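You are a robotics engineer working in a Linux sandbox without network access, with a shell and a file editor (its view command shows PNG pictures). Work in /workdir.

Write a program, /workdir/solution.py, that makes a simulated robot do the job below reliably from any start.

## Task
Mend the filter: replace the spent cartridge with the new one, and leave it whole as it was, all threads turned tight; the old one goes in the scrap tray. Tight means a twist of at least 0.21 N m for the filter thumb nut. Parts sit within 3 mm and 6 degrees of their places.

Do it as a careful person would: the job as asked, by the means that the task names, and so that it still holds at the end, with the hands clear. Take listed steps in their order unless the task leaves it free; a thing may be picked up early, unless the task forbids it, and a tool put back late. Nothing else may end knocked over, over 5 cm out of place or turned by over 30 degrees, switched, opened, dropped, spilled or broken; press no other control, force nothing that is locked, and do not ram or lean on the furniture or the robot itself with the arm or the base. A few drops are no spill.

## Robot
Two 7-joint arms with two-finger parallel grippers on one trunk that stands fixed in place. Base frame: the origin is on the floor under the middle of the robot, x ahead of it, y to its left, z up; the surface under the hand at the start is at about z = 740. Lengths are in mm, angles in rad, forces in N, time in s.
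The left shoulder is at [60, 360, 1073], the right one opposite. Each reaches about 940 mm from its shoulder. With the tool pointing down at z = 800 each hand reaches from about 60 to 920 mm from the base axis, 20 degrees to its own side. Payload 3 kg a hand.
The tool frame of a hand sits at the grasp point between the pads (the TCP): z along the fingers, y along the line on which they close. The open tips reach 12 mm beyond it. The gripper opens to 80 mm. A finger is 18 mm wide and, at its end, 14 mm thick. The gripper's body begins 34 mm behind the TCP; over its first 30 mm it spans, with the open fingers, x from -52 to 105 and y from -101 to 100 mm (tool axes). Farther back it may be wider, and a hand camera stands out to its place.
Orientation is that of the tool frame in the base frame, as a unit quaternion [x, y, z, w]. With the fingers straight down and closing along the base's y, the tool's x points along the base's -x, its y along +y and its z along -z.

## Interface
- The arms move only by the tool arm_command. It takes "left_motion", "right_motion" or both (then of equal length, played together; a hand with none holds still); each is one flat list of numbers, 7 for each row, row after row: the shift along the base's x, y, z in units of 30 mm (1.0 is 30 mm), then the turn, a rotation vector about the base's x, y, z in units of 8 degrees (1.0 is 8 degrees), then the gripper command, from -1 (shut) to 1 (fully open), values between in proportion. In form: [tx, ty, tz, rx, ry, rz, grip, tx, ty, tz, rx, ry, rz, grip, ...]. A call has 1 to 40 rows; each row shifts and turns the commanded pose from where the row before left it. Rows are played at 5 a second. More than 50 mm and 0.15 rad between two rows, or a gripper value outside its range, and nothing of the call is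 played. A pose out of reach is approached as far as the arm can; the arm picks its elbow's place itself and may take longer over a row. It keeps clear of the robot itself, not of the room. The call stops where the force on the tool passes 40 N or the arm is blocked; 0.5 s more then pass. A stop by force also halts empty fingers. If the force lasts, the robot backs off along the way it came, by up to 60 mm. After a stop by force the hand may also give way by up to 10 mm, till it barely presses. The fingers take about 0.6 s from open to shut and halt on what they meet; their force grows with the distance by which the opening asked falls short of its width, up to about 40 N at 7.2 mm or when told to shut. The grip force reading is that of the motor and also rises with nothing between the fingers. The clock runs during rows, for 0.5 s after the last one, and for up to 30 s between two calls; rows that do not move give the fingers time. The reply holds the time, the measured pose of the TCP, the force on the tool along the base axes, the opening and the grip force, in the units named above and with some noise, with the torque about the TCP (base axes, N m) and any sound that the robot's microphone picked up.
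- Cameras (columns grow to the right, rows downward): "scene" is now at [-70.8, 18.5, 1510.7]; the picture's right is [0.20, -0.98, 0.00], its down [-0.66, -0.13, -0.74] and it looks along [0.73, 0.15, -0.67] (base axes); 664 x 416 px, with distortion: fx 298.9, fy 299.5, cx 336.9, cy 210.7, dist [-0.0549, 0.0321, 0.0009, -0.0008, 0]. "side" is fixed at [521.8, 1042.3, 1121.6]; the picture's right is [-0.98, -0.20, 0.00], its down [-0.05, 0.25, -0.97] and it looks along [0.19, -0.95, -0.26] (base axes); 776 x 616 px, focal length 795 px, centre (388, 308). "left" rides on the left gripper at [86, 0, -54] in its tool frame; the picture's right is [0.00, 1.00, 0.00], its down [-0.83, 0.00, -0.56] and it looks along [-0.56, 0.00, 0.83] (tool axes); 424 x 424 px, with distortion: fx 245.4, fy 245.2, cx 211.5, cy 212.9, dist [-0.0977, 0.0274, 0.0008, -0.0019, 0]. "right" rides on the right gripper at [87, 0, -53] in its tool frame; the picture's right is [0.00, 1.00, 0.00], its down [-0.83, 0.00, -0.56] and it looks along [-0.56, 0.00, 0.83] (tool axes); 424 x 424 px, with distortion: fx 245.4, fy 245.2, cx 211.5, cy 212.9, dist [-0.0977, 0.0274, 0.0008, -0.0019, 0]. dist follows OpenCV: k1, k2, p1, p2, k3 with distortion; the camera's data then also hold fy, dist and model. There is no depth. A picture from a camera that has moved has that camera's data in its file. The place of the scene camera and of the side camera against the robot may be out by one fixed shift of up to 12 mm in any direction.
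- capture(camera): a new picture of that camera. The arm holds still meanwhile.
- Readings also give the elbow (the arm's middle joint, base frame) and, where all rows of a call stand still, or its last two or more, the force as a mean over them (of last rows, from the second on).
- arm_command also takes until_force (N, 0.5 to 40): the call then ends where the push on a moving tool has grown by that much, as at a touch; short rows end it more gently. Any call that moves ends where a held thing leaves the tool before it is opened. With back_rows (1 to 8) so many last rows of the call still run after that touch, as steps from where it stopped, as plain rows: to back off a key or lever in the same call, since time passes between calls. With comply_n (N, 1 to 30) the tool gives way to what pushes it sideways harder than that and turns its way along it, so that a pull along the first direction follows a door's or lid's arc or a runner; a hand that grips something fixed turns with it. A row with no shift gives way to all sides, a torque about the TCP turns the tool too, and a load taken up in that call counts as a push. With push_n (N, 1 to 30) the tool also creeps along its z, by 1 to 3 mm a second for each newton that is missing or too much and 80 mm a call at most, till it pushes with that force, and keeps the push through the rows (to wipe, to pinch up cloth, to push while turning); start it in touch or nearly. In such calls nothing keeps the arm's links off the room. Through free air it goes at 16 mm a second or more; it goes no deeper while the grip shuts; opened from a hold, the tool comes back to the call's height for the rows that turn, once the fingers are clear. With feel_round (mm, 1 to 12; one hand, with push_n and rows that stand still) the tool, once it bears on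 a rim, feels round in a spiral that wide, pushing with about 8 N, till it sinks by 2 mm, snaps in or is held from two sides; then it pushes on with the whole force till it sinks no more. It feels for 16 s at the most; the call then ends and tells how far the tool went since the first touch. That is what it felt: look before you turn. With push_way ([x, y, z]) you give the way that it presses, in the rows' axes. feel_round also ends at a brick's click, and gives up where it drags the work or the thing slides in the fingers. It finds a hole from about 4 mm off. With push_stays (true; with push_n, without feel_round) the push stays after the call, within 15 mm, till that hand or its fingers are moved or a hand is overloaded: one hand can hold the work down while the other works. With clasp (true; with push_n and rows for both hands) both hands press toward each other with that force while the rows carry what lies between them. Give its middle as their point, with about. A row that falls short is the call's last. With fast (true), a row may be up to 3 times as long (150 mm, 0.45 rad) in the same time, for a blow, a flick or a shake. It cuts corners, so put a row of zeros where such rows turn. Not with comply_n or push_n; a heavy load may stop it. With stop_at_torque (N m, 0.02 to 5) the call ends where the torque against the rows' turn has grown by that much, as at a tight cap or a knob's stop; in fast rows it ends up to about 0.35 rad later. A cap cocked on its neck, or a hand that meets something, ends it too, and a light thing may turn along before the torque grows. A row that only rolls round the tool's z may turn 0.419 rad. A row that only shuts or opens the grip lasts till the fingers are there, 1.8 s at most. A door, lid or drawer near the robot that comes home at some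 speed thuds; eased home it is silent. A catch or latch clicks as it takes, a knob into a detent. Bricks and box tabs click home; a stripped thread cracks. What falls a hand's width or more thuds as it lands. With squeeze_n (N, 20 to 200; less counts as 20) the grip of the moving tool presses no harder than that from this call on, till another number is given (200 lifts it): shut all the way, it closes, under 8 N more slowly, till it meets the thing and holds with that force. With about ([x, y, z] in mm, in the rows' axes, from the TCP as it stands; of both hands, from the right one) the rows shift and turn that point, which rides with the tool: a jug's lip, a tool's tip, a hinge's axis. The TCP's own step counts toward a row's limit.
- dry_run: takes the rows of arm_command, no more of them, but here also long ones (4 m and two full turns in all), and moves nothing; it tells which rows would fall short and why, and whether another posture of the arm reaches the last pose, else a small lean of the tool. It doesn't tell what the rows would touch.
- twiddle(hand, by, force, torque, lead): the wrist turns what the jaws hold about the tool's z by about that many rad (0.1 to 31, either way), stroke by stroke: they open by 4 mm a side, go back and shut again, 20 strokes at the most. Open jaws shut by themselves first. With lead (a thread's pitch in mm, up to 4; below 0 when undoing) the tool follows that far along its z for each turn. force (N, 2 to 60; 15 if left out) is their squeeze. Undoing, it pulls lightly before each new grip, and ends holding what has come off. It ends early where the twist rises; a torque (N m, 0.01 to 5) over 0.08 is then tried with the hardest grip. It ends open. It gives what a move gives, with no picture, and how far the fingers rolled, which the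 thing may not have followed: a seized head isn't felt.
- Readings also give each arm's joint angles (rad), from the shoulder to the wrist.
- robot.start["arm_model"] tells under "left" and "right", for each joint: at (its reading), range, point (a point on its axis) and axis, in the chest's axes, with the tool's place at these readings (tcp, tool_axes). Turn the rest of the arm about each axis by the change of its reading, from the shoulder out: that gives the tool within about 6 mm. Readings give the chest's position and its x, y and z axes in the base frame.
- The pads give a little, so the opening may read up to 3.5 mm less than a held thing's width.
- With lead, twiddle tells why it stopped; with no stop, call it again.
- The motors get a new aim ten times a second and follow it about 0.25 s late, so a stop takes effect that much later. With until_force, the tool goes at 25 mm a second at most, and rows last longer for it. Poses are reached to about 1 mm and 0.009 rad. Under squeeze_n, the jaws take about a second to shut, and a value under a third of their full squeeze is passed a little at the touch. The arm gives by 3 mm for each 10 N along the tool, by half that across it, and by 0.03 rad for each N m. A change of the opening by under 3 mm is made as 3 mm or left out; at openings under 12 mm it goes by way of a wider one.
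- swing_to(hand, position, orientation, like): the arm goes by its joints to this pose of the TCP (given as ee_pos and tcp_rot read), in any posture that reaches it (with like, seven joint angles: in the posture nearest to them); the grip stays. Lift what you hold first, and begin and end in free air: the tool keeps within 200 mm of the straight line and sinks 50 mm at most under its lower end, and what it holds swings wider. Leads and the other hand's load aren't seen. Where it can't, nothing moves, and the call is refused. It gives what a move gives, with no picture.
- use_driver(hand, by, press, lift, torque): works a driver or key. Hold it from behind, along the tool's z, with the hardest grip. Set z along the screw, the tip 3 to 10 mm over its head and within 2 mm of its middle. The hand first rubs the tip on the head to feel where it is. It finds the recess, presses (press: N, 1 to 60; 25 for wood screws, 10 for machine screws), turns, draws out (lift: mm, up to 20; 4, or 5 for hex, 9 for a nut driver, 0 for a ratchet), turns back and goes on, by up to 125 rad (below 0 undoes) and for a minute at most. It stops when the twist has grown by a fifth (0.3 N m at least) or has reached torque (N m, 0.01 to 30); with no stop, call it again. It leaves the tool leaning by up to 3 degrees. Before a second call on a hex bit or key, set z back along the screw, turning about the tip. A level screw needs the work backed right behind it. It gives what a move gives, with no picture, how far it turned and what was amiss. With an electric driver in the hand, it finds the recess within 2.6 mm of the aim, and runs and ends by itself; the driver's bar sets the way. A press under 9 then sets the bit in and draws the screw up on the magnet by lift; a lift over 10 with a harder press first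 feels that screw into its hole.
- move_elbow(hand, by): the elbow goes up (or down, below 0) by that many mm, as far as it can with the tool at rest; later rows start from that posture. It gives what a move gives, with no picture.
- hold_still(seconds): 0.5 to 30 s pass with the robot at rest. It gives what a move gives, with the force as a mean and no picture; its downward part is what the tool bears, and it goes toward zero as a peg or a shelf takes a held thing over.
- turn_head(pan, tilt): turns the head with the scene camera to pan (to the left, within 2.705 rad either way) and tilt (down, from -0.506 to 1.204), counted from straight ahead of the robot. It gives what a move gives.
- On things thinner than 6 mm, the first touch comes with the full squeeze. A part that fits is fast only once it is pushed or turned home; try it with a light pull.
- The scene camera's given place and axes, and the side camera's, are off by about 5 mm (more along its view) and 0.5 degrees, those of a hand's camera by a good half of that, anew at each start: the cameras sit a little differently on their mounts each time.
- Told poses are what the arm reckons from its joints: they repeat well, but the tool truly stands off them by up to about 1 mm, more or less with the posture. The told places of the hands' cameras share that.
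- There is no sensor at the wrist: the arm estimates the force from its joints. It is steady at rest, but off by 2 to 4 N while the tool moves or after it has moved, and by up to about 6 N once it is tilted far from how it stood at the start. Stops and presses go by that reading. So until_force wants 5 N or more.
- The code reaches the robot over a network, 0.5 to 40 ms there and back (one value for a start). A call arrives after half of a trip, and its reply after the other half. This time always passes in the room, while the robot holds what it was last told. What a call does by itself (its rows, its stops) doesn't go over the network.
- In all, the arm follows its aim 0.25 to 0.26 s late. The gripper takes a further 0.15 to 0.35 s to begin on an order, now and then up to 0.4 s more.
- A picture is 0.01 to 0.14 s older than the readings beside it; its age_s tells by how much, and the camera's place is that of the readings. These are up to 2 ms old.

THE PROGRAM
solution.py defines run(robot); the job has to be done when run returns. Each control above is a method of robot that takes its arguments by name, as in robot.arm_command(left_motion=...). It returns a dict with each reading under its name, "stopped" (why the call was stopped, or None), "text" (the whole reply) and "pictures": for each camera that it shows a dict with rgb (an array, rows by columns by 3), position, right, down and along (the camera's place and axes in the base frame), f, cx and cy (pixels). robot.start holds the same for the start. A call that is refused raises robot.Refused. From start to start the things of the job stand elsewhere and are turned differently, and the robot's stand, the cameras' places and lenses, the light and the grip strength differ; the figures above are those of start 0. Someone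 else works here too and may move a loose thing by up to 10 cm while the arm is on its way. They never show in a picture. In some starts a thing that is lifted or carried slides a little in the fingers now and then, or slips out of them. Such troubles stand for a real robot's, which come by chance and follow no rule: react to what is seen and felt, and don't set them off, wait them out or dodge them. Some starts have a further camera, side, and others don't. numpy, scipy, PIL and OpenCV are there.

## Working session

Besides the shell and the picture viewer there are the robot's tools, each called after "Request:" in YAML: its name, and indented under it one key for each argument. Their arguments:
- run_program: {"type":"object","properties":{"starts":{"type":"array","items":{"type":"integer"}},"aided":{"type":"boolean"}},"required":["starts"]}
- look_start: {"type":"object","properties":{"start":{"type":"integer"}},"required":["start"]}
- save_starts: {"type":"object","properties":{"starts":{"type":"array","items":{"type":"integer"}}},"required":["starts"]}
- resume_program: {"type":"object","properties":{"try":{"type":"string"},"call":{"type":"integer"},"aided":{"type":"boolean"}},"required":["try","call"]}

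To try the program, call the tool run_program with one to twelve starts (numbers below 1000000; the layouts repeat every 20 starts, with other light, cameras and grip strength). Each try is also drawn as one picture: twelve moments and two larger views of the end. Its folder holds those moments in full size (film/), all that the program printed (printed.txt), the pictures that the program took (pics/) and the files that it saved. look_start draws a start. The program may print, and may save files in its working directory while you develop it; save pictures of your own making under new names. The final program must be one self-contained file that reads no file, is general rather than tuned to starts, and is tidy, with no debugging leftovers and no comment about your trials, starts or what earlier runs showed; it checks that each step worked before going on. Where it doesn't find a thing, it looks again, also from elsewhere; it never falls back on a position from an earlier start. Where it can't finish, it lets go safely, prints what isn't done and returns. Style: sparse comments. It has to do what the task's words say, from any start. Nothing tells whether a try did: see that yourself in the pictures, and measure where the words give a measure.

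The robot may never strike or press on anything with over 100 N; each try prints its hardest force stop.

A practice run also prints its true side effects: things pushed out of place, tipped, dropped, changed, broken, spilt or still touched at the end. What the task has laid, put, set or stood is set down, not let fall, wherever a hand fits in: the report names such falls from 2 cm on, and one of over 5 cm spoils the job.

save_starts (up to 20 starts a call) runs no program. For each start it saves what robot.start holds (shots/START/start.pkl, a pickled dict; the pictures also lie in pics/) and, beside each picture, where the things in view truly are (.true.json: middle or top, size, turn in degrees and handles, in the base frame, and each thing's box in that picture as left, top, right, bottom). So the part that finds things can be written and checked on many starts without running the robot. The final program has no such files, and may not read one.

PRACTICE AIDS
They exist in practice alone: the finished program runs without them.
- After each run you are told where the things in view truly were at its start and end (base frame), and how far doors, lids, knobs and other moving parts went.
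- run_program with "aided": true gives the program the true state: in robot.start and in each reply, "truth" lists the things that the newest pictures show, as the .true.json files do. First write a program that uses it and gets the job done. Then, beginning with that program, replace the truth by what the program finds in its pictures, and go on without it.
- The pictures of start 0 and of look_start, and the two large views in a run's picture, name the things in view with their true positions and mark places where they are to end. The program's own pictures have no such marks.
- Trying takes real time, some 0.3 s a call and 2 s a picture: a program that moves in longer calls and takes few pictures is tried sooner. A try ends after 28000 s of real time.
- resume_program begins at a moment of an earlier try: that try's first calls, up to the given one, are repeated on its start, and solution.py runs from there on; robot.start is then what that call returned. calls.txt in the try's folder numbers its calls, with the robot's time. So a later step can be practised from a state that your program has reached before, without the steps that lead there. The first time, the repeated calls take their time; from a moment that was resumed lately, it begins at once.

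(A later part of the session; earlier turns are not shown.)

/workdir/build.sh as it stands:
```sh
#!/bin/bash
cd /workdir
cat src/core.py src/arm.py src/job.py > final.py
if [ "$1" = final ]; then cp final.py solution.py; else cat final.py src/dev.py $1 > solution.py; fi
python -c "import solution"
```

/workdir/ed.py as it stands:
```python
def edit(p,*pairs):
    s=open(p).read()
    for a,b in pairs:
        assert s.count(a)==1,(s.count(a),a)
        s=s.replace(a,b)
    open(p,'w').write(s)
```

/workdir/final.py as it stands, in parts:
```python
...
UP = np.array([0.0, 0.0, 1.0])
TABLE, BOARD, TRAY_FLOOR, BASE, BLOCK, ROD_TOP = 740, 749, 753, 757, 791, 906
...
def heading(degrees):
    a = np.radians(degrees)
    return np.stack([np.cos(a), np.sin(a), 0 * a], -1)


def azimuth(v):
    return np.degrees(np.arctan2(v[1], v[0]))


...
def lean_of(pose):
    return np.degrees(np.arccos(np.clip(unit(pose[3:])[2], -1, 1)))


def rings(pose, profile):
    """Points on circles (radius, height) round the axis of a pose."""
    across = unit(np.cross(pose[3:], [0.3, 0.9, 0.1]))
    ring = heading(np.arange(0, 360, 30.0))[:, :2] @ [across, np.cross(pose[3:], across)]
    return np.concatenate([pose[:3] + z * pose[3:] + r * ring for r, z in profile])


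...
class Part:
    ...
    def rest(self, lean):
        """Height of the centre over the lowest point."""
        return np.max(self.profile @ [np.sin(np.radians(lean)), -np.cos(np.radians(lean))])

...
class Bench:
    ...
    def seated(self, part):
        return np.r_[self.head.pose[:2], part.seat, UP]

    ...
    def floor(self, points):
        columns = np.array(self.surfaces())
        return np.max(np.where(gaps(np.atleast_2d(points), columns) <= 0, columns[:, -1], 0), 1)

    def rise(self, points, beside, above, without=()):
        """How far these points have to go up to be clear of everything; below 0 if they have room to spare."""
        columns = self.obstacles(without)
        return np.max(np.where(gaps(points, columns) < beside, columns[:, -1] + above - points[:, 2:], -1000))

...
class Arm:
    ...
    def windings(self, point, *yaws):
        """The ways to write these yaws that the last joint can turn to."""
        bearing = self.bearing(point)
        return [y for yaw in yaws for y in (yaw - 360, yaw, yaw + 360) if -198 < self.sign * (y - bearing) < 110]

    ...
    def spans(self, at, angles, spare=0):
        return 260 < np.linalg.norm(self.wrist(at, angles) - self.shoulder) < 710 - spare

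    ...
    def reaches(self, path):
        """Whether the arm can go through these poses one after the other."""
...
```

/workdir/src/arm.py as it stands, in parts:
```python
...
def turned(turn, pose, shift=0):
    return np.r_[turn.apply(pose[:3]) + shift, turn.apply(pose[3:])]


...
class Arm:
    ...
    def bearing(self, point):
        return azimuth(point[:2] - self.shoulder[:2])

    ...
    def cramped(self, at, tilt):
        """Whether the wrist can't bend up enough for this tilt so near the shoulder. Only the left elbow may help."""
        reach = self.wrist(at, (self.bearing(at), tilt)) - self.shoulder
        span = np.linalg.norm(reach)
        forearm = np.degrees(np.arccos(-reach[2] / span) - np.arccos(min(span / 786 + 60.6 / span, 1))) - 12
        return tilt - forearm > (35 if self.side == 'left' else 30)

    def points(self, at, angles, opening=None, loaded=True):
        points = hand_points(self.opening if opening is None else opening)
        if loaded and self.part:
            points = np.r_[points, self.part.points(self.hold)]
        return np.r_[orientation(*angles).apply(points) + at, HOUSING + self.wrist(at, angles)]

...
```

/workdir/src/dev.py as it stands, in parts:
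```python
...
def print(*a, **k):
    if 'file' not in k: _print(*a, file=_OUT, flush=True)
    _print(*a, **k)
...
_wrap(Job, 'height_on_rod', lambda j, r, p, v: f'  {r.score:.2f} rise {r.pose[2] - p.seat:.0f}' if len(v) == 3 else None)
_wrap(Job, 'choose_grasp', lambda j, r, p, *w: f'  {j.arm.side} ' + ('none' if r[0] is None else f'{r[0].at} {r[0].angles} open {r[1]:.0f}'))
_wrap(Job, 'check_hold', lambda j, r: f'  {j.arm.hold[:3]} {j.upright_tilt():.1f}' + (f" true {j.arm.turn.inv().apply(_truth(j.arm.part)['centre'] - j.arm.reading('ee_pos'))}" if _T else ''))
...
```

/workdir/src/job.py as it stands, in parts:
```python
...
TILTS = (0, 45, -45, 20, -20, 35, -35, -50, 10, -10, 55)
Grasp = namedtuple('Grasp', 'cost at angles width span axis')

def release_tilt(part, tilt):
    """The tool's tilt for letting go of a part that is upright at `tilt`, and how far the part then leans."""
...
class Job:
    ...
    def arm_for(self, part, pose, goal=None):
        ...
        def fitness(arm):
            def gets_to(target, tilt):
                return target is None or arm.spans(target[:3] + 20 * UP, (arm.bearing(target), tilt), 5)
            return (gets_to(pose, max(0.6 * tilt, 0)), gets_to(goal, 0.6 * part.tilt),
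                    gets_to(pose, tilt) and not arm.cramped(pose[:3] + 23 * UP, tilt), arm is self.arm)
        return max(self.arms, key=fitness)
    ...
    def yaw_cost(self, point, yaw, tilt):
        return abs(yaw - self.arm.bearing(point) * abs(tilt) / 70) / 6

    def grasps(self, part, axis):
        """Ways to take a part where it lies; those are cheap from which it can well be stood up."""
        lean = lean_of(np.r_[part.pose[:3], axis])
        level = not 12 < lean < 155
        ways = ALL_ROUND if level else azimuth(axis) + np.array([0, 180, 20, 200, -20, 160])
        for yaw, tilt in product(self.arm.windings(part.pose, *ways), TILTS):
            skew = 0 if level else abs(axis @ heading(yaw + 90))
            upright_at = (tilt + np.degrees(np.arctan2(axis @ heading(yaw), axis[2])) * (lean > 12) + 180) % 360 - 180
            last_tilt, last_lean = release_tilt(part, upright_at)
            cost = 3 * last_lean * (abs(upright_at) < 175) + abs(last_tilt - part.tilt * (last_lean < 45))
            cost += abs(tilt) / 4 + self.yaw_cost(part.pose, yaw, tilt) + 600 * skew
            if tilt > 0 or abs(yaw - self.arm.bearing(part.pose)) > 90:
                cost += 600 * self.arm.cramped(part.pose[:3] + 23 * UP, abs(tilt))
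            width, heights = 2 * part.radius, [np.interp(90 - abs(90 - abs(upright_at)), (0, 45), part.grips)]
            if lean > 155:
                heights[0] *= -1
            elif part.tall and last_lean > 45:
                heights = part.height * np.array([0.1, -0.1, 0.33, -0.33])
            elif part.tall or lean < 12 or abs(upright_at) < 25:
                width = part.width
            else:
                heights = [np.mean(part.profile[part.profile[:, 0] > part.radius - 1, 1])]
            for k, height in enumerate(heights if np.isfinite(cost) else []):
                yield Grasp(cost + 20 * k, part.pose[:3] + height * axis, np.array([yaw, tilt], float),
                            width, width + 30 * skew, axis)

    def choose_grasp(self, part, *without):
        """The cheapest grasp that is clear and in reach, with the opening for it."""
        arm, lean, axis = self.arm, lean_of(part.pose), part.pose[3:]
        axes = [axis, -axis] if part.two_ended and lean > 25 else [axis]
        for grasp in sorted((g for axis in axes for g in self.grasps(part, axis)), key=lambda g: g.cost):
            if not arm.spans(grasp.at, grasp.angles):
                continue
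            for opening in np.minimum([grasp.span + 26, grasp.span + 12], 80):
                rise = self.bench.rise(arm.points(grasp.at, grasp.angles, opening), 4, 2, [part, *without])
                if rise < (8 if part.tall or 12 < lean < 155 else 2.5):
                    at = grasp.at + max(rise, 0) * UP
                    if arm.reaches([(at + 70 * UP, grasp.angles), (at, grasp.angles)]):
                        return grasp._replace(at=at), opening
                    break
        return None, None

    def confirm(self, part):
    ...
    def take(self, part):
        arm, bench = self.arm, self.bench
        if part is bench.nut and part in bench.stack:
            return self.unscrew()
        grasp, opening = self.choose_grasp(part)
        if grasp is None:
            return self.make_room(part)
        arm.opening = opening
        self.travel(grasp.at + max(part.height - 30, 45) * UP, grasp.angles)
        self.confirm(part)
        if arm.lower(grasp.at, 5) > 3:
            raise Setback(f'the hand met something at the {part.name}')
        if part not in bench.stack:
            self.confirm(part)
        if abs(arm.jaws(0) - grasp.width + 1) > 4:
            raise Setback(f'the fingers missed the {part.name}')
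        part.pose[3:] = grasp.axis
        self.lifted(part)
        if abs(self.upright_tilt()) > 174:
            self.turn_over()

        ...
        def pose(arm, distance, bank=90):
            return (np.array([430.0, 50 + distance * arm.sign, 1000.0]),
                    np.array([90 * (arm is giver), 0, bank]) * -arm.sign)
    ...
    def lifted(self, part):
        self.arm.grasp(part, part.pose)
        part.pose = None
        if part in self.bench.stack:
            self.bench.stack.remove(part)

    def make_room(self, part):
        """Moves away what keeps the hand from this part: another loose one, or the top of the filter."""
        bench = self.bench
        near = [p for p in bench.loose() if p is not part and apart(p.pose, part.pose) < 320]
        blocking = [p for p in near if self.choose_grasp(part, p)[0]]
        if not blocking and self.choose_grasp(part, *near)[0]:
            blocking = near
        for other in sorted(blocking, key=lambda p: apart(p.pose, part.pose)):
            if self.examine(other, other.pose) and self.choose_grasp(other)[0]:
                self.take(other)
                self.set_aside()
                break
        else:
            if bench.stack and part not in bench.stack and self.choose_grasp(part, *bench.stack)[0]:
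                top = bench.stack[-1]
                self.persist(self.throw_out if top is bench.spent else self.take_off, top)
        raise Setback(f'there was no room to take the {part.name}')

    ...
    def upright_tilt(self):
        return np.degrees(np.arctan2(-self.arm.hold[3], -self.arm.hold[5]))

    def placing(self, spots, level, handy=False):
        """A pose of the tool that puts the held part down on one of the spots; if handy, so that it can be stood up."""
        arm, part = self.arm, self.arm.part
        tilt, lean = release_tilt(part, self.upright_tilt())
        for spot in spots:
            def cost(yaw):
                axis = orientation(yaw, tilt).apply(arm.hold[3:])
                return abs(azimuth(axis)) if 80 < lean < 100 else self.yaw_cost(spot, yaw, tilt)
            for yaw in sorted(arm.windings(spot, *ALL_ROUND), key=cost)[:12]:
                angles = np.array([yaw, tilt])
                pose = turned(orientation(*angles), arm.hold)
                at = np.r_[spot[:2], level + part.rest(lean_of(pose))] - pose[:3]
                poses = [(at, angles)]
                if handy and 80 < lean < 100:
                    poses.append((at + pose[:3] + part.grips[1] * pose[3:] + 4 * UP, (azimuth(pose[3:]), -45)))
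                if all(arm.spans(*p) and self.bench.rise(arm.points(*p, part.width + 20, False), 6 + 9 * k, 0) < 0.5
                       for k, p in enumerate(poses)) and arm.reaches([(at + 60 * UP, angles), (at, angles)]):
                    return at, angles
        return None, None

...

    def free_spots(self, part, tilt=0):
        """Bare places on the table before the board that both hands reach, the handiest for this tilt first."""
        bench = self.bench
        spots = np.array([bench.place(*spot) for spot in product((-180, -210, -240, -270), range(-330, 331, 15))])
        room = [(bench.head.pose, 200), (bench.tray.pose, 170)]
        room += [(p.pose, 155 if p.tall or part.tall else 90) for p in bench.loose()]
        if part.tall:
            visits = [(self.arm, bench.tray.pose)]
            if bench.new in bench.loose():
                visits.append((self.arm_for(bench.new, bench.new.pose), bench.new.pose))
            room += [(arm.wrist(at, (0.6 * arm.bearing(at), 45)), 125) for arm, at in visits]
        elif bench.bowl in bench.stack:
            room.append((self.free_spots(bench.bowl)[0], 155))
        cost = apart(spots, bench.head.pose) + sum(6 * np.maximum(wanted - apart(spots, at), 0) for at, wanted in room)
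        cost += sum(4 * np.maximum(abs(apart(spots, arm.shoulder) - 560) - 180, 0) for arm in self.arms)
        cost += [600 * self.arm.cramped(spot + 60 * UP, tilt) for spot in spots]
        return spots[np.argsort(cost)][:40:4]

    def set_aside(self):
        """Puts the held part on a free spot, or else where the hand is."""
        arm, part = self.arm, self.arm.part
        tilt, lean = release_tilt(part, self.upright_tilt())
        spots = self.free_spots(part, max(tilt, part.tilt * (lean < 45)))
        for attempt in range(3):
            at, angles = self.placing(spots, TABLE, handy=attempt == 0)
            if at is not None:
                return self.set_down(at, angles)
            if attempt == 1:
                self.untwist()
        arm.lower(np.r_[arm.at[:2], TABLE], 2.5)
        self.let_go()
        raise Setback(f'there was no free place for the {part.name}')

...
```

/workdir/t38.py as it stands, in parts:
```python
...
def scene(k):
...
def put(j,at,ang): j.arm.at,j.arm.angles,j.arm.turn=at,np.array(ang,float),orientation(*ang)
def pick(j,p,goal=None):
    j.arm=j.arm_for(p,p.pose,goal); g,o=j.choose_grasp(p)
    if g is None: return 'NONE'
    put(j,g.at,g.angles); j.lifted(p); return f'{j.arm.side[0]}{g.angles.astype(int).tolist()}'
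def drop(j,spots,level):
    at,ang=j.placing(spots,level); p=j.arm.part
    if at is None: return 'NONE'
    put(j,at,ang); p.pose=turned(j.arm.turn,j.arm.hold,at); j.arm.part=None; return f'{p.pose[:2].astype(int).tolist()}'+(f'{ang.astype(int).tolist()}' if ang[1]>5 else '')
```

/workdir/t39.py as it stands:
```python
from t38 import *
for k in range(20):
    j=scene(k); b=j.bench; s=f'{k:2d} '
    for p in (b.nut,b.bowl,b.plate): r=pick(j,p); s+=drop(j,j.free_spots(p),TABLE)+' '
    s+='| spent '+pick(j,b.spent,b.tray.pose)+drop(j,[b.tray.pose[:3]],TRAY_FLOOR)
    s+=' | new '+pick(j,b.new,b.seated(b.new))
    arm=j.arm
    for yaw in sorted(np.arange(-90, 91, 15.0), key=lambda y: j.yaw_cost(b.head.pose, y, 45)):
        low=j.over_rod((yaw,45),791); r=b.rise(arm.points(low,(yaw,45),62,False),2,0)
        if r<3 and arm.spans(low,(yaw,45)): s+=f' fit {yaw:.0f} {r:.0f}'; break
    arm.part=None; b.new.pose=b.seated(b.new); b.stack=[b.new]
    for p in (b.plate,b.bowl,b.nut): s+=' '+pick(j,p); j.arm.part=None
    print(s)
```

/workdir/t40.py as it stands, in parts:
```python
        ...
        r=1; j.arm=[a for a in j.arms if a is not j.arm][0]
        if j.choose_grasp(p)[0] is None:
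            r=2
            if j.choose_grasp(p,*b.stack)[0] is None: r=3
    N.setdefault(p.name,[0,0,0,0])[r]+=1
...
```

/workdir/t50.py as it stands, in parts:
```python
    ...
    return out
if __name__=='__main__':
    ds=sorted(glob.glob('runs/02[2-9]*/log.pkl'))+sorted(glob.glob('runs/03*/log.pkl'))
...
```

```bash
cd /workdir; cat > t53.py <<'E'
from t38 import *
from multiprocessing import Pool
from collections import Counter
def one(it):
    rng=np.random.default_rng(it); k=it%20; j=scene(k); b=j.bench
    for p in (b.nut,b.bowl,b.plate): pick(j,p); drop(j,j.free_spots(p),TABLE)
    pick(j,b.spent); drop(j,[b.tray.pose[:3]],TRAY_FLOOR)
    p=b.new if it//20%2==0 else b.bowl
    if p is b.bowl:
        for q in (b.new,b.plate): q.pose=b.seated(q); b.stack.append(q)
    c=p.pose[:3].copy() if rng.random()<.5 else (p.pose[:3]+b.head.pose[:3])/2
    while True:
        xy=c+heading(rng.uniform(0,360))*rng.uniform(0,150)
        lean=rng.choice([0,90,90]); ax=heading(rng.uniform(0,360))*np.sin(np.radians(lean))+UP*np.cos(np.radians(lean))
        fl=b.floor(xy)[0]; pose=np.r_[xy[:2],fl+p.rest(lean),ax]
        if 0<fl<750 and b.rise(p.points(pose),0.01,0,[p])<0.5 and b.rise(rings(pose,[(p.radius,0)]),0.01,0,[p])<0.5: break
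    p.pose=pose; s=f'{k} {p.name[:4]} {pose[:2].astype(int)} {lean} az{azimuth(ax):.0f}:'; cr=0
    for n in range(1,6):
        lean=lean_of(p.pose); r=pick(j,p,b.seated(p)); s+=' '+r
        if r=='NONE': return 'none',s
        arm=j.arm
        if (arm.angles[1]>0 or abs(arm.angles[0]-arm.bearing(arm.at))>90) and arm.cramped(arm.at,abs(arm.angles[1])): s+='!'; cr=1
        if (lean<4 or p.two_ended and abs(lean-90)<4) and abs(j.upright_tilt()-p.tilt)<3: return f'{p.name[:4]}{n}'+'!'*cr,s
        tilt,ln=release_tilt(p,j.upright_tilt()); spots=j.free_spots(p,max(tilt,p.tilt*(ln<45)))
        at,ang=j.placing(spots,TABLE,True)
        if at is None: s+=' nothandy'; at,ang=j.placing(spots,TABLE)
        if at is None: return 'noplace',s
        if arm.cramped(at,ang[1]): s+=' !'; cr=1
        put(j,at,ang); p.pose=turned(arm.turn,arm.hold,at); arm.part=None; s+=f' >{p.pose[:2].astype(int).tolist()}{ang.astype(int).tolist()}'
        if lean_of(p.pose)<10: p.pose[3:]=UP
    return 'loop',s
if __name__=='__main__':
    R=Pool(8).map(one,range(320)); print(Counter(r for r,_ in R))
    for r,s in R:
        if r in('loop','noplace','none') or '!' in r or r[4:5] in '45' or 'nothandy' in s: print(r,s[:200])
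E
time python t53.py
```

```text
Counter({'new 1': 84, 'new 2': 67, 'bowl1': 66, 'bowl2': 48, 'bowl3': 31, 'loop': 13, 'bowl2!': 6, 'new 2!': 3, 'bowl3!': 1, 'none': 1})
loop 11 new  [610 -96] 90 az53: r[53, 35] >[453, -249][15, -50] l[0, 0] >[453, -249][0, -4] l[0, 0] >[453, -249][0, 0] l[0, 0] >[453, -249][0, 0] l[0, 0] >[453, -249][0, 0]
loop 13 new  [ 696 -172] 90 az38: r[37, 35] >[552, -178][15, -50] l[0, 0] >[552, -178][0, -4] l[0, 0] >[552, -178][0, 0] l[0, 0] >[552, -178][0, 0] l[0, 0] >[552, -178][0, 0]
loop 3 bowl [427 182] 90 az176: l[-4, 0] >[470, 158][-75, 0] l[-75, 0] >[470, 158][-75, 0] l[-75, 0] >[470, 158][-75, 0] l[-75, 0] >[470, 158][-75, 0] l[-75, 0] >[470, 158][-75, 0]
bowl2! 6 bowl [476  25] 90 az-169: l[10, 35]! >[500, -8][-30, -50] l[0, 0]
bowl2! 13 bowl [550 188] 90 az79: l[-100, 35]! >[564, 150][-15, -50] l[0, 0]
loop 15 new  [ 651 -179] 90 az180: r[179, 35] >[432, 225][-15, -50] r[0, 0] >[432, 225][0, -4] r[0, 0] >[432, 225][0, 0] r[0, 0] >[432, 225][0, 0] r[0, 0] >[432, 225][0, 0]
new 2! 16 new  [ 625 -260] 90 az-169: r[11, 35]! >[467, 186][-15, -50] r[30, 45]
bowl3! 14 bowl [561  89] 90 az-141: l[58, -45]! >[405, -12][-240, -45] l[-59, -50] >[435, -312][-30, 39] l[0, 0]
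none 17 bowl [661 219] 90 az-175: NONE
loop 7 bowl [526  77] 90 az-110: l[70, -10] >[440, 97][-90, -10] l[-90, 0] >[440, 97][-90, 0] l[-90, 0] >[440, 97][-90, 0] l[-90, 0] >[440, 97][-90, 0] l[-90, 0] >[440, 97][-90, 0]
bowl2! 13 bowl [660 119] 90 az84: l[84, -45]! >[552, -178][-30, 45] l[0, 0]
loop 2 new  [606 -81] 90 az2: r[1, 35] >[356, 4][-15, -50] r[0, 0] >[421, 273][0, -4] r[0, 0] >[421, 273][0, 0] r[0, 0] >[421, 273][0, 0] r[0, 0] >[421, 273][0, 0]
loop 14 new  [ 672 -246] 90 az41: r[40, 35] >[435, 258][-30, -50] r[0, 0] >[435, 258][0, -4] r[0, 0] >[435, 258][0, 0] r[0, 0] >[435, 258][0, 0] r[0, 0] >[435, 258][0, 0]
loop 3 bowl [505 171] 90 az124: l[-55, 0] >[470, 158][-75, 0] l[-75, 0] >[470, 158][-75, 0] l[-75, 0] >[470, 158][-75, 0] l[-75, 0] >[470, 158][-75, 0] l[-75, 0] >[470, 158][-75, 0]
new 2! 1 new  [531 -47] 90 az-114: r[66, 35]! >[384, 237][120, -50] r[45, 45]
loop 10 new  [ 604 -122] 90 az6: r[5, 35] >[448, -235][15, -50] l[0, 0] >[448, -235][0, -4] l[0, 0] >[448, -235][0, 0] l[0, 0] >[448, -235][0, 0] l[0, 0] >[448, -235][0, 0]
bowl2! 6 bowl [ 565 -144] 90 az-140: r[39, 35]! >[499, -83][30, -50] r[0, 0]
new 2! 13 new  [ 697 -133] 90 az4: r[184, -45]! >[552, -178][180, -45] r[0, -45]
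loop 3 bowl [479 166] 90 az116: l[-63, 0] >[470, 158][-75, 0] l[-75, 0] >[470, 158][-75, 0] l[-75, 0] >[470, 158][-75, 0] l[-75, 0] >[470, 158][-75, 0] l[-75, 0] >[470, 158][-75, 0]
loop 4 bowl [379 180] 90 az-173: l[7, 0] >[430, 172][-75, 0] l[-75, 0] >[430, 172][-75, 0] l[-75, 0] >[430, 172][-75, 0] l[-75, 0] >[430, 172][-75, 0] l[-75, 0] >[430, 172][-75, 0]
bowl2! 5 bowl [546 147] 90 az159: l[-21, 35]! >[544, 142][-15, -50] l[0, 0]
loop 15 bowl [528 -76] 90 az71: r[71, 10] >[431, 150][105, 10] l[-75, 0] >[459, 60][-60, 0] l[-60, 0] >[459, 60][-60, 0] l[-60, 0] >[459, 60][-60, 0] l[-60, 0] >[459, 60][-60, 0]
loop 7 bowl [484 -24] 90 az84: l[-96, 0] >[440, 97][-90, 0] l[-90, 0] >[440, 97][-90, 0] l[-90, 0] >[440, 97][-90, 0] l[-90, 0] >[440, 97][-90, 0] l[-90, 0] >[440, 97][-90, 0]
bowl2! 13 bowl [545 146] 90 az-140: l[40, 35]! >[564, 150][-15, -50] l[0, 0]
real	0m54.629s
user	1m46.602s
sys	0m0.586s
```

```bash
cd /workdir; python - <<'E'
from ed import edit
edit('src/job.py',
("""    def grasps(self, part, axis):
        \"\"\"Ways to take a part where it lies; those are cheap from which it can well be stood up.\"\"\"
        lean = lean_of(np.r_[part.pose[:3], axis])
""","""    def grasps(self, part, pose):
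        \"\"\"Ways to take a part at this pose; those are cheap from which it can well be stood up.\"\"\"
        centre, axis, lean = pose[:3], pose[3:], lean_of(pose)
"""),
("product(self.arm.windings(part.pose, *ways), TILTS)","product(self.arm.windings(centre, *ways), TILTS)"),
("self.yaw_cost(part.pose, yaw, tilt) + 600 * skew","self.yaw_cost(centre, yaw, tilt) + 600 * skew"),
("abs(yaw - self.arm.bearing(part.pose)) > 90","abs(yaw - self.arm.bearing(centre)) > 90"),
("self.arm.cramped(part.pose[:3] + 23 * UP, abs(tilt))","self.arm.cramped(centre + 23 * UP, abs(tilt))"),
("""                yield Grasp(cost + 20 * k, part.pose[:3] + height * axis, np.array([yaw, tilt], float),
                            width, width + 30 * skew, axis)

    def choose_grasp(self, part, *without):
        \"\"\"The cheapest grasp that is clear and in reach, with the opening for it.\"\"\"
        arm, lean, axis = self.arm, lean_of(part.pose), part.pose[3:]
        axes = [axis, -axis] if part.two_ended and lean > 25 else [axis]
        for grasp in sorted((g for axis in axes for g in self.grasps(part, axis)), key=lambda g: g.cost):
            if not arm.spans(grasp.at, grasp.angles):
                continue
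            for opening in np.minimum([grasp.span + 26, grasp.span + 12], 80):
                rise = self.bench.rise(arm.points(grasp.at, grasp.angles, opening), 4, 2, [part, *without])
                if rise < (8 if part.tall or 12 < lean < 155 else 2.5):
                    at = grasp.at + max(rise, 0) * UP
                    if arm.reaches([(at + 70 * UP, grasp.angles), (at, grasp.angles)]):
                        return grasp._replace(at=at), opening
                    break
        return None, None
""","""                yield Grasp(cost + 20 * k, centre + height * axis, np.array([yaw, tilt], float),
                            width, width + 30 * skew, axis)

    def clear_grasps(self, part, pose, without=(), dearest=np.inf):
        \"\"\"The grasps that have room, the cheapest first, with the fingers opened as far as there is room for.\"\"\"
        arm, lean = self.arm, lean_of(pose)
        poses = [pose, pose * [1, 1, 1, -1, -1, -1]] if part.two_ended and lean > 25 else [pose]
        for grasp in sorted((g for pose in poses for g in self.grasps(part, pose)), key=lambda g: g.cost):
            if grasp.cost > dearest or not arm.spans(grasp.at, grasp.angles):
                continue
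            for opening in np.minimum([grasp.opening + 26, grasp.opening + 12], 80):
                rise = self.bench.rise(arm.points(grasp.at, grasp.angles, opening, False), 4, 2, [part, *without])
                if rise < (8 if part.tall or 12 < lean < 155 else 2.5):
                    yield grasp._replace(at=grasp.at + max(rise, 0) * UP, opening=opening)
                    break

    def choose_grasp(self, part, *without):
        for grasp in self.clear_grasps(part, part.pose, without):
            if self.arm.reaches([(grasp.at + 70 * UP, grasp.angles), (grasp.at, grasp.angles)]):
                return grasp
        return None
"""),
("'cost at angles width span axis'","'cost at angles width opening axis'"),
("""        grasp, opening = self.choose_grasp(part)
""","""        grasp = self.choose_grasp(part)
"""),
("        arm.opening = opening\n","        arm.opening = grasp.opening\n"),
("self.choose_grasp(part, p)[0]","self.choose_grasp(part, p)"),
("self.choose_grasp(part, *near)[0]","self.choose_grasp(part, *near)"),
("self.choose_grasp(other)[0]","self.choose_grasp(other)"),
("self.choose_grasp(part, *bench.stack)[0]","self.choose_grasp(part, *bench.stack)"),
("""spots; if handy, so that it can be stood up.\"\"\"""","""spots, if need be handy for the next grasp.\"\"\""""),
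("""                poses = [(at, angles)]
                if handy and 80 < lean < 100:
                    poses.append((at + pose[:3] + part.grips[1] * pose[3:] + 4 * UP, (azimuth(pose[3:]), -45)))
                if all(arm.spans(*p) and self.bench.rise(arm.points(*p, part.width + 20, False), 6 + 9 * k, 0) < 0.5
                       for k, p in enumerate(poses)) and arm.reaches([(at + 60 * UP, angles), (at, angles)]):
                    return at, angles
""","""                if handy and lying and not any(self.clear_grasps(part, pose + np.r_[at, 0, 0, 0], dearest=100)):
                    continue
                if (self.bench.rise(arm.points(at, angles, part.width + 20, False), 6, 0) < 0.5
                        and arm.reaches([(at + 60 * UP, angles), (at, angles)])):
                    return at, angles
"""),
("""        tilt, lean = release_tilt(part, self.upright_tilt())
        for spot in spots:
""","""        tilt, lean = release_tilt(part, self.upright_tilt())
        lying = 80 < lean < 100
        for spot in spots:
"""),
("if 80 < lean < 100 else self.yaw_cost(spot, yaw, tilt)","if lying else self.yaw_cost(spot, yaw, tilt)"),
)
edit('src/dev.py',("('none' if r[0] is None else f'{r[0].at} {r[0].angles} open {r[1]:.0f}')","('none' if r is None else f'{r.at} {r.angles} open {r.opening:.0f}')"))
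edit('t38.py',("g,o=j.choose_grasp(p)","g=j.choose_grasp(p)"),("put(j,g.at,g.angles); j.lifted(p)","put(j,g.at,g.angles); p.pose[3:]=g.axis; j.lifted(p)"))
edit('t40.py',("g,o=j.choose_grasp(p)","g=j.choose_grasp(p)"),("j.choose_grasp(p)[0]","j.choose_grasp(p)"),("j.choose_grasp(p,*b.stack)[0]","j.choose_grasp(p,*b.stack)"))
edit('t53.py',("if lean_of(p.pose)<10: p","if lean_of(p.pose)<10 or p.two_ended and lean_of(p.pose)>170: p"))
E
./build.sh; python t53.py;  awk 'length>120' final.py
```

```text
Counter({'new 1': 114, 'bowl1': 66, 'bowl2': 48, 'new 2': 40, 'bowl3': 37, 'bowl2!': 6, 'new 3': 2, 'new 2!': 2, 'noplace': 1, 'bowl3!': 1, 'none': 1, 'new 1!': 1, 'bowl4': 1})
noplace 11 new  [610 -96] 90 az53: r[53, 35] nothandy
bowl2! 6 bowl [476  25] 90 az-169: l[10, 35]! >[500, -8][-30, -50] l[0, 0]
bowl2! 13 bowl [550 188] 90 az79: l[-100, 35]! >[564, 150][-15, -50] l[0, 0]
new 2! 16 new  [ 625 -260] 90 az-169: r[11, 35]! >[467, 186][-15, -50] r[30, 45]
bowl3! 14 bowl [561  89] 90 az-141: l[58, -45]! >[405, -12][-150, -45] l[29, -45] >[435, -312][-45, 45] l[0, 0]
none 17 bowl [661 219] 90 az-175: NONE
bowl2! 13 bowl [660 119] 90 az84: l[84, -45]! >[552, -178][-30, 45] l[0, 0]
new 2! 1 new  [531 -47] 90 az-114: r[66, 35]! >[384, 237][120, -50] r[45, 45]
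bowl2! 6 bowl [ 565 -144] 90 az-140: r[39, 35]! >[499, -83][30, -50] r[0, 0]
new 1! 13 new  [ 697 -133] 90 az4: r[184, -45]!
bowl2! 5 bowl [546 147] 90 az159: l[-21, 35]! >[544, 142][-15, -50] l[0, 0]
bowl4 15 bowl [528 -76] 90 az71: r[71, 10] >[431, 150][105, 10] l[-75, 0] >[429, 45][-180, 0] l[0, -45] >[454, -269][-30, 45] l[0, 0]
bowl2! 13 bowl [545 146] 90 az-140: l[40, 35]! >[564, 150][-15, -50] l[0, 0]
```

```bash
cd /workdir; python - <<'E'
from ed import edit
edit('src/job.py',
("""    def free_spots(self, part, tilt=0):
        \"\"\"Bare places on the table before the board that both hands reach, the handiest for this tilt first.\"\"\"
""","""    def free_spots(self, part, tilt=0, next_tilt=0):
        \"\"\"Bare places before the board, the handiest for letting go and for taking again at these tilts first.\"\"\"
"""),
("""        cost += [600 * self.arm.cramped(spot + 60 * UP, tilt) for spot in spots]
""","""        cost += [1200 * (not self.arm.suits(spot + 60 * UP, tilt))
                 + 500 * (not any(arm.suits(spot + 60 * UP, next_tilt) for arm in self.arms)) for spot in spots]
"""),
("self.free_spots(part, max(tilt, part.tilt * (lean < 45)))","self.free_spots(part, tilt, -45 if 80 < lean < 100 else part.tilt)"),
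("gets_to(pose, tilt) and not arm.cramped(pose[:3] + 23 * UP, tilt), arm is self.arm)","arm.suits(pose[:3] + 23 * UP, tilt), arm is self.arm)"),
)
edit('src/arm.py',
("""    def points(self, at, angles, opening=None""","""    def suits(self, at, tilt):
        return self.spans(at, (self.bearing(at), tilt), 5) and not self.cramped(at, tilt)

    def points(self, at, angles, opening=None"""))
edit('t53.py',("max(tilt,p.tilt*(ln<45))","tilt,-45 if 80<ln<100 else p.tilt"))
E
./build.sh; python t53.py | head -8; python t39.py | cut -c1-60 | head -20;  awk 'length>120' final.py
```

```text
Counter({'new 1': 113, 'bowl1': 66, 'bowl2': 48, 'new 2': 41, 'bowl3': 37, 'bowl2!': 6, 'new 3': 3, 'new 2!': 2, 'bowl3!': 1, 'none': 1, 'new 1!': 1, 'bowl4': 1})
bowl2! 6 bowl [476  25] 90 az-169: l[10, 35]! >[500, -8][-30, -50] l[0, 0]
bowl2! 13 bowl [550 188] 90 az79: l[-100, 35]! >[564, 150][-15, -50] l[0, 0]
new 2! 16 new  [ 625 -260] 90 az-169: r[11, 35]! >[524, -336][0, -50] l[-30, 45]
bowl3! 14 bowl [561  89] 90 az-141: l[58, -45]! >[405, -12][-150, -45] l[29, -45] >[435, -312][-45, 45] l[0, 0]
none 17 bowl [661 219] 90 az-175: NONE
bowl2! 13 bowl [660 119] 90 az84: l[84, -45]! >[552, -178][-30, 45] l[0, 0]
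new 2! 1 new  [531 -47] 90 az-114: r[66, 35]! >[466, -243][15, -50] l[-30, 45]
 0 [498, -11] [513, 155] [476, -104] | spent l[-15, 45][639,
 1 [410, -17] [473, 131] [378, -106] | spent l[-15, 45][614,
 2 [445, -71] [448, 123] [443, -161] | spent l[-15, 45][590,
 3 [432, -4] [470, 158] [397, -92] | spent l[-15, 45][644, 2
 4 [469, 9] [430, 172] [473, -80] | spent l[-15, 45][595, 29
 5 [463, 1] [544, 142] [470, -88] | spent l[-15, 45][675, 26
 6 [473, 156] [500, -8] [408, -141] | spent l[-15, 45][643, 
 7 [423, -66] [444, 127] [414, -156] | spent l[-15, 45][619,
 8 [498, -65] [476, 101] [493, -155] | spent l[-15, 45][653,
 9 [374, 1] [421, 155] [464, 9] | spent r[15, 45][591, 160][
10 [474, -72] [470, 95] [464, 248] | spent l[-15, 45][664, 2
11 [550, -27] [527, 152] [547, -117] | spent l[-15, 45][700,
12 [459, 14] [445, -270] [434, 105] | spent l[-30, 45][607, 
13 [558, -13] [564, 150] [469, 19] | spent l[-15, 45][708, 2
14 [465, -162] [435, 92] [405, -72] | spent l[-15, 45][604, 
15 [456, -104] [459, 60] [455, -194] | spent l[-15, 45][602,
16 [484, -143] [505, 22] [428, -221] | spent l[-30, 45][639,
17 [405, 33] [502, 163] [400, -56] | spent l[-15, 45][649, 3
18 [472, -126] [455, 37] [379, -105] | spent l[-15, 45][581,
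19 [474, -18] [432, 144] [480, -107] | spent l[-15, 45][596,
```

Request:
run_program:
  starts: [109,9,15,1]
  aided: true

```text
start 109: the program ran to its end; ended at 1138 s after 608 calls; force stops 0; side effects: none; picture: runs/032_start109/film.png
truly, at the start (base frame, mm): filter head middle [676.0, -33.0, 828.0], turned -81.0 degrees; new cartridge middle [475.0, -125.0, 760.0], turned 104.0 degrees; pressure plate middle [676.0, -33.0, 874.0], turned -81.0 degrees; filter bowl middle [676.0, -33.0, 840.0], turned -81.0 degrees; filter thumb nut middle [676.0, -33.0, 896.0], turned -81.0 degrees; spent cartridge middle [676.0, -33.0, 828.0], turned -81.0 degrees; scrap top [592.0, 160.0, 753.0], turned -85.0 degrees; scrap tray middle [592.0, 160.0, 764.0], turned -85.0 degrees; filter parts board middle [649.0, -36.0, 744.0], turned -85.0 degrees; water filter leaflet middle [922.0, 203.0, 873.0], turned -92.0 degrees
truly, at the end (base frame, mm): filter head middle [676.0, -32.0, 828.0], turned -82.0 degrees; new cartridge middle [676.0, -33.0, 828.0], turned 149.0 degrees; pressure plate middle [675.0, -32.0, 874.0], turned -80.0 degrees; filter bowl middle [675.0, -33.0, 840.0], turned -141.0 degrees; filter thumb nut middle [676.0, -32.0, 896.0], turned 179.0 degrees; spent cartridge middle [596.0, 155.0, 790.0], turned -66.0 degrees; scrap top [591.0, 161.0, 753.0], turned -85.0 degrees
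The filter has its new cartridge and is tight; the spent one is in the scrap tray.
cpu 66 pics 108

start 9: the program ran to its end; ended at 740 s after 438 calls; force stops 0; side effects: none; picture: runs/032_start9/film.png
truly, at the start (base frame, mm): filter head middle [676.0, -33.0, 828.0], turned -81.0 degrees; new cartridge middle [475.0, -125.0, 760.0], turned 104.0 degrees; pressure plate middle [676.0, -33.0, 874.0], turned -81.0 degrees; filter bowl middle [676.0, -33.0, 840.0], turned -81.0 degrees; filter thumb nut middle [676.0, -33.0, 896.0], turned -81.0 degrees; spent cartridge middle [676.0, -33.0, 828.0], turned -81.0 degrees; scrap top [591.0, 160.0, 753.0], turned -85.0 degrees; scrap tray middle [591.0, 160.0, 764.0], turned -85.0 degrees; filter parts board middle [649.0, -35.0, 744.0], turned -85.0 degrees
truly, at the end (base frame, mm): filter head middle [675.0, -33.0, 828.0], turned -81.0 degrees; new cartridge middle [807.0, 127.0, 760.0], turned -2.0 degrees; pressure plate middle [378.0, -8.0, 748.0], turned -81.0 degrees; filter bowl middle [396.0, 144.0, 789.0], turned -81.0 degrees; filter thumb nut middle [432.0, -275.0, 748.0], turned -136.0 degrees; spent cartridge middle [573.0, 135.0, 790.0], turned -66.0 degrees; scrap top [591.0, 160.0, 753.0], turned -85.0 degrees
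Setback: the new cartridge slipped out
Stopped, because the new cartridge was not found. Not done: fit the new cartridge; fit the pressure plate; fit the bowl; screw the thumb nut tight; see that the spent cartridge is still in the tray
cpu 53 pics 83

start 15: the program ran to its end; ended at 849 s after 316 calls; force stops 0; side effects: none; picture: runs/032_start15/film.png
truly, at the start (base frame, mm): filter head middle [644.0, -29.0, 828.0], turned -78.0 degrees; new cartridge middle [625.0, -210.0, 786.0], turned -116.0 degrees; pressure plate middle [644.0, -29.0, 874.0], turned -78.0 degrees; filter bowl middle [644.0, -29.0, 840.0], turned -78.0 degrees; filter thumb nut middle [644.0, -29.0, 896.0], turned -78.0 degrees; spent cartridge middle [644.0, -29.0, 828.0], turned -78.0 degrees; scrap top [602.0, 153.0, 753.0], turned -91.0 degrees; scrap tray middle [602.0, 153.0, 764.0], turned -91.0 degrees; filter parts board middle [638.0, -48.0, 744.0], turned -91.0 degrees; water filter leaflet middle [895.0, 203.0, 873.0], turned -92.0 degrees
truly, at the end (base frame, mm): filter head middle [646.0, -27.0, 828.0], turned -78.0 degrees; new cartridge middle [646.0, -27.0, 828.0], turned -102.0 degrees; pressure plate middle [647.0, -28.0, 874.0], turned -78.0 degrees; filter bowl middle [646.0, -28.0, 840.0], turned -78.0 degrees; filter thumb nut middle [646.0, -27.0, 896.0], turned -63.0 degrees; spent cartridge middle [610.0, 153.0, 790.0], turned -63.0 degrees; scrap top [605.0, 155.0, 753.0], turned -91.0 degrees
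The filter has its new cartridge and is tight; the spent one is in the scrap tray.
cpu 32 pics 77

start 1: the program ran to its end; ended at 866 s after 326 calls; force stops 0; side effects: none; picture: runs/032_start1/film.png
truly, at the start (base frame, mm): filter head middle [663.0, 43.0, 828.0], turned -88.0 degrees; new cartridge middle [543.0, -105.0, 786.0], turned -67.0 degrees; pressure plate middle [663.0, 43.0, 874.0], turned -88.0 degrees; filter bowl middle [663.0, 43.0, 840.0], turned -88.0 degrees; filter thumb nut middle [663.0, 43.0, 896.0], turned -88.0 degrees; spent cartridge middle [663.0, 43.0, 828.0], turned -88.0 degrees; scrap top [614.0, 239.0, 753.0], turned -91.0 degrees; scrap tray middle [614.0, 239.0, 764.0], turned -91.0 degrees
truly, at the end (base frame, mm): filter head middle [663.0, 43.0, 828.0], turned -88.0 degrees; new cartridge middle [663.0, 44.0, 828.0], turned -52.0 degrees; pressure plate middle [663.0, 43.0, 874.0], turned -86.0 degrees; filter bowl middle [663.0, 43.0, 840.0], turned -82.0 degrees; filter thumb nut middle [663.0, 43.0, 896.0], turned -119.0 degrees; spent cartridge middle [611.0, 237.0, 790.0], turned -58.0 degrees; scrap top [614.0, 239.0, 753.0], turned -91.0 degrees
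The filter has its new cartridge and is tight; the spent one is in the scrap tray.
cpu 38 pics 80
```

```bash
cd /workdir; for k in 9 109; do echo == $k; grep -v "height_on\|ELBOW" runs/032_start$k/dev.txt | awk -F'[][]' '$2+0>400 || !/^\[/' | cut -c1-185 | uniq -f 2 | head -48; done
```

```text
== 9
[   405] lower   above 8.3 z 818.7 F [1.  2.2 2.6]
[   423] SWING right ([442.4, -37.9, 1108.4], [1.606, -0.262, -0.843, 2.161, -0.211, 1.164, 0.866])
[   432] weigh   0.48 lean 0
[   438] weigh   0.78 lean 0
[   438] examine #29 True spent cartridge [574.2 136.2 790.5] lean 0 az 0 err [1.2 1.2 0.5] true tilt 0
[   450] weigh   0.83 lean 90
[   450] examine #32 True new cartridge [ 475.8 -123.8  761. ] lean 90 az 14 err [0.8 1.2 1. ] true tilt 90
[   456] choose_grasp   right [ 498.6 -118.2  761. ] [ -6.1 -45. ] open 78
[   473] check_hold   [15.8 -0.  15.7] 44.8 true [ 7.  -2.2 38.4]
[   478] check_hold   [15.8 -0.  15.7] 44.8 true [ 7.7 -2.7 38.2]
[   479]   stop: arm_command stopped in row 4 (right hand): the force on the tool changed by as much as was asked; the commanded pose now lies on the row's line, as far along as the too
Setback: the new cartridge slipped out
[   495] examine_rod #41 False new cartridge: none head [676.8 -32.1]
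[   514] examine_rod #45 False new cartridge: none head [676.8 -32.5]
[   529] examine #47 False new cartridge: none
[   532] examine #48 False new cartridge: none
[   541] SWING right ([357.9, 193.3, 1030.1], [0.705, 0.297, 0.41, 1.812, -0.138, 1.058, 1.169])
[   544] SWING right ([357.5, 193.1, 1030.5], [1.098, 0.272, -0.019, 1.817, -0.002, 1.047, 1.08])
[   567] weigh   0.18 lean 90
[   578] examine #54 False new cartridge: none
[   613] examine #60 False new cartridge: none
[   665] weigh   0.22 lean 90
[   668] weigh   0.24 lean 90
[   672] weigh   0.23 lean 90
[   672] examine #71 False new cartridge: none
[   710] calibrate left [-0.7 -0.4  2.1] [0.12, 0.16, -0.03] filter head [675.7 -32.8 749. ] lean 90 az 99 err [  0.7   0.2 -79. ] true tilt 0
[   714] examine #80 False new cartridge: none
[   732] examine #83 False new cartridge: none
Stopped, because the new cartridge was not found. Not done: fit the new cartridge; fit the pressure plate; fit the bowl; screw the thumb nut tight; see that the spent cartridge is still
cpu 53 pics 83
== 109
[   409] lower   above 7.9 z 818.0 F [-1.3 -5.   2.6]
[   430] weigh   0.79 lean 0
[   430] examine #27 True spent cartridge [597.2 154.3 790.5] lean 0 az 0 err [1.2 0.3 0.5] true tilt 0
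[   442] weigh   0.81 lean 90
[   442] examine #30 True new cartridge [ 474.9 -124.6  761. ] lean 90 az 15 err [-0.1  0.4  1. ] true tilt 90
[   448] choose_grasp   right [ 497.7 -118.6  761. ] [ -5.4 -45. ] open 78
[   466] check_hold   [21.7  0.  21.4] 45.1 true [20.6  0.2 22. ]
[   470] check_hold   [21.7  0.  21.4] 45.1 true [20.4 -0.4 21.8]
[   481] lower   above 109.0 z 947.5 F [ 1.8 -3.5  1.1]
[   481] check_hold   [21.7  0.  21.4] 45.1 true [19.6 -0.7 22.1]
[   498] lower   above 19.6 z 858.1 F [-0.8 -5.   0.1]
[   517] examine_rod #40 True new cartridge [675.2 -32.5 828.5] lean 0 az 0 err [-1.8  0.5  0.5] true tilt 180 head [675.2 -32.5]
[   531] weigh   0.92 lean 0
[   531] examine #43 True pressure plate [ 432.5 -268.6  748. ] lean 0 az 0 err [-0.5  0.4  0. ] true tilt 0
[   531] choose_grasp   right [ 432.5 -268.6  760. ] [0. 0.] open 50
[   550] check_hold   [ 0.  -0.  12.1] -0.1 true [-0.2  0.8 11.5]
[   559] lower   above 11.5 z 885.6 F [-0.4 -1.8 -0.4]
[   572] examine_rod #50 True pressure plate [675.7 -32.6 874. ] lean 0 az 0 err [-0.3 -0.6  0. ] true tilt 0 head [675.7 -32.6]
[   586] weigh   0.33 lean 0
[   596] SWING right ([356.4, 197.3, 955.7], [1.175, 0.374, -0.101, 1.869, 0.054, 0.902, 1.127])
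[   627] calibrate left [-1.2 -1.8 -4.6] [0.13, -0.05, 0.05] filter head [674.9 -33.4 749. ] lean 90 az 99 err [ -1.1  -0.4 -79. ] true tilt 0
[   631] examine #62 False bowl: none
[   642] examine_rod #65 False bowl: none head [674.7 -33.9]
[   664] SWING right ([371.0, 204.2, 955.6], [0.597, 0.463, 0.525, 1.81, -0.279, 0.941, 1.239])
[   700] examine #69 False bowl: none
[   704] examine #70 False bowl: none
[   720] weigh   0.18 lean 90
[   736] weigh   0.20 lean 90
[   736] examine #77 False bowl: none
[   742] examine #78 False bowl: none
[   763] examine #80 False bowl: none
[   765] examine #81 False bowl: none
[   785] weigh   0.62 lean 0
[   785] examine #84 True bowl [348.  194.3 788.5] lean 0 az 0 err [-0.   1.3 -0.5] true tilt 0
[   785] choose_grasp   right [348.  194.3 825. ] [0. 0.] open 80
[   806] check_hold   [ 0.3  0.  36.4] 0.1 true [ 1.5  0.5 35.7]
[   821] lower   above 11.8 z 875.7 F [-0.3 -0.9  1.6]
[   847] lower   above 8.0 z 900.0 F [-1.4 -3.8 -0.2]
[   850] examine_rod #91 True bowl [675.7 -32.1 839.5] lean 0 az 0 err [-0.3 -0.1 -0.5] true tilt 0 head [675.7 -32.1]
[   861] weigh   0.59 lean 0
[   861] examine #94 True thumb nut [377.4  -0.7 748. ] lean 0 az 0 err [-0.6  1.3  0. ] true tilt 0
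[   861] choose_grasp   right [377.4  -0.7 754.5] [0. 0.] open 54
[   878] check_hold   [0.1 0.  6.8] 0.1 true [ 0.4 -0.   6.3]
[   885] lower   above 21.0 z 919.7 F [-2.3 -2.7  1.7]
[   885] check_hold   [0.1 0.  6.8] 0.1 true [ 0.2 -0.2  6.7]
[   885]   stop: arm_command stopped in row 3 (right hand): it sank and bears again, or is held from two sides; the commanded pose is now the measured one [676.4, -32.6, 910.4] [-1.1, -
[   892] lower   above 11.9 z 910.6 F [-1.9 -1.6  0.3]
[   905] examine_rod #102 True thumb nut [676.3 -31.7 904. ] lean 0 az 0 err [0.3 1.3 0. ] true tilt 0 head [676.3 -31.7]
```

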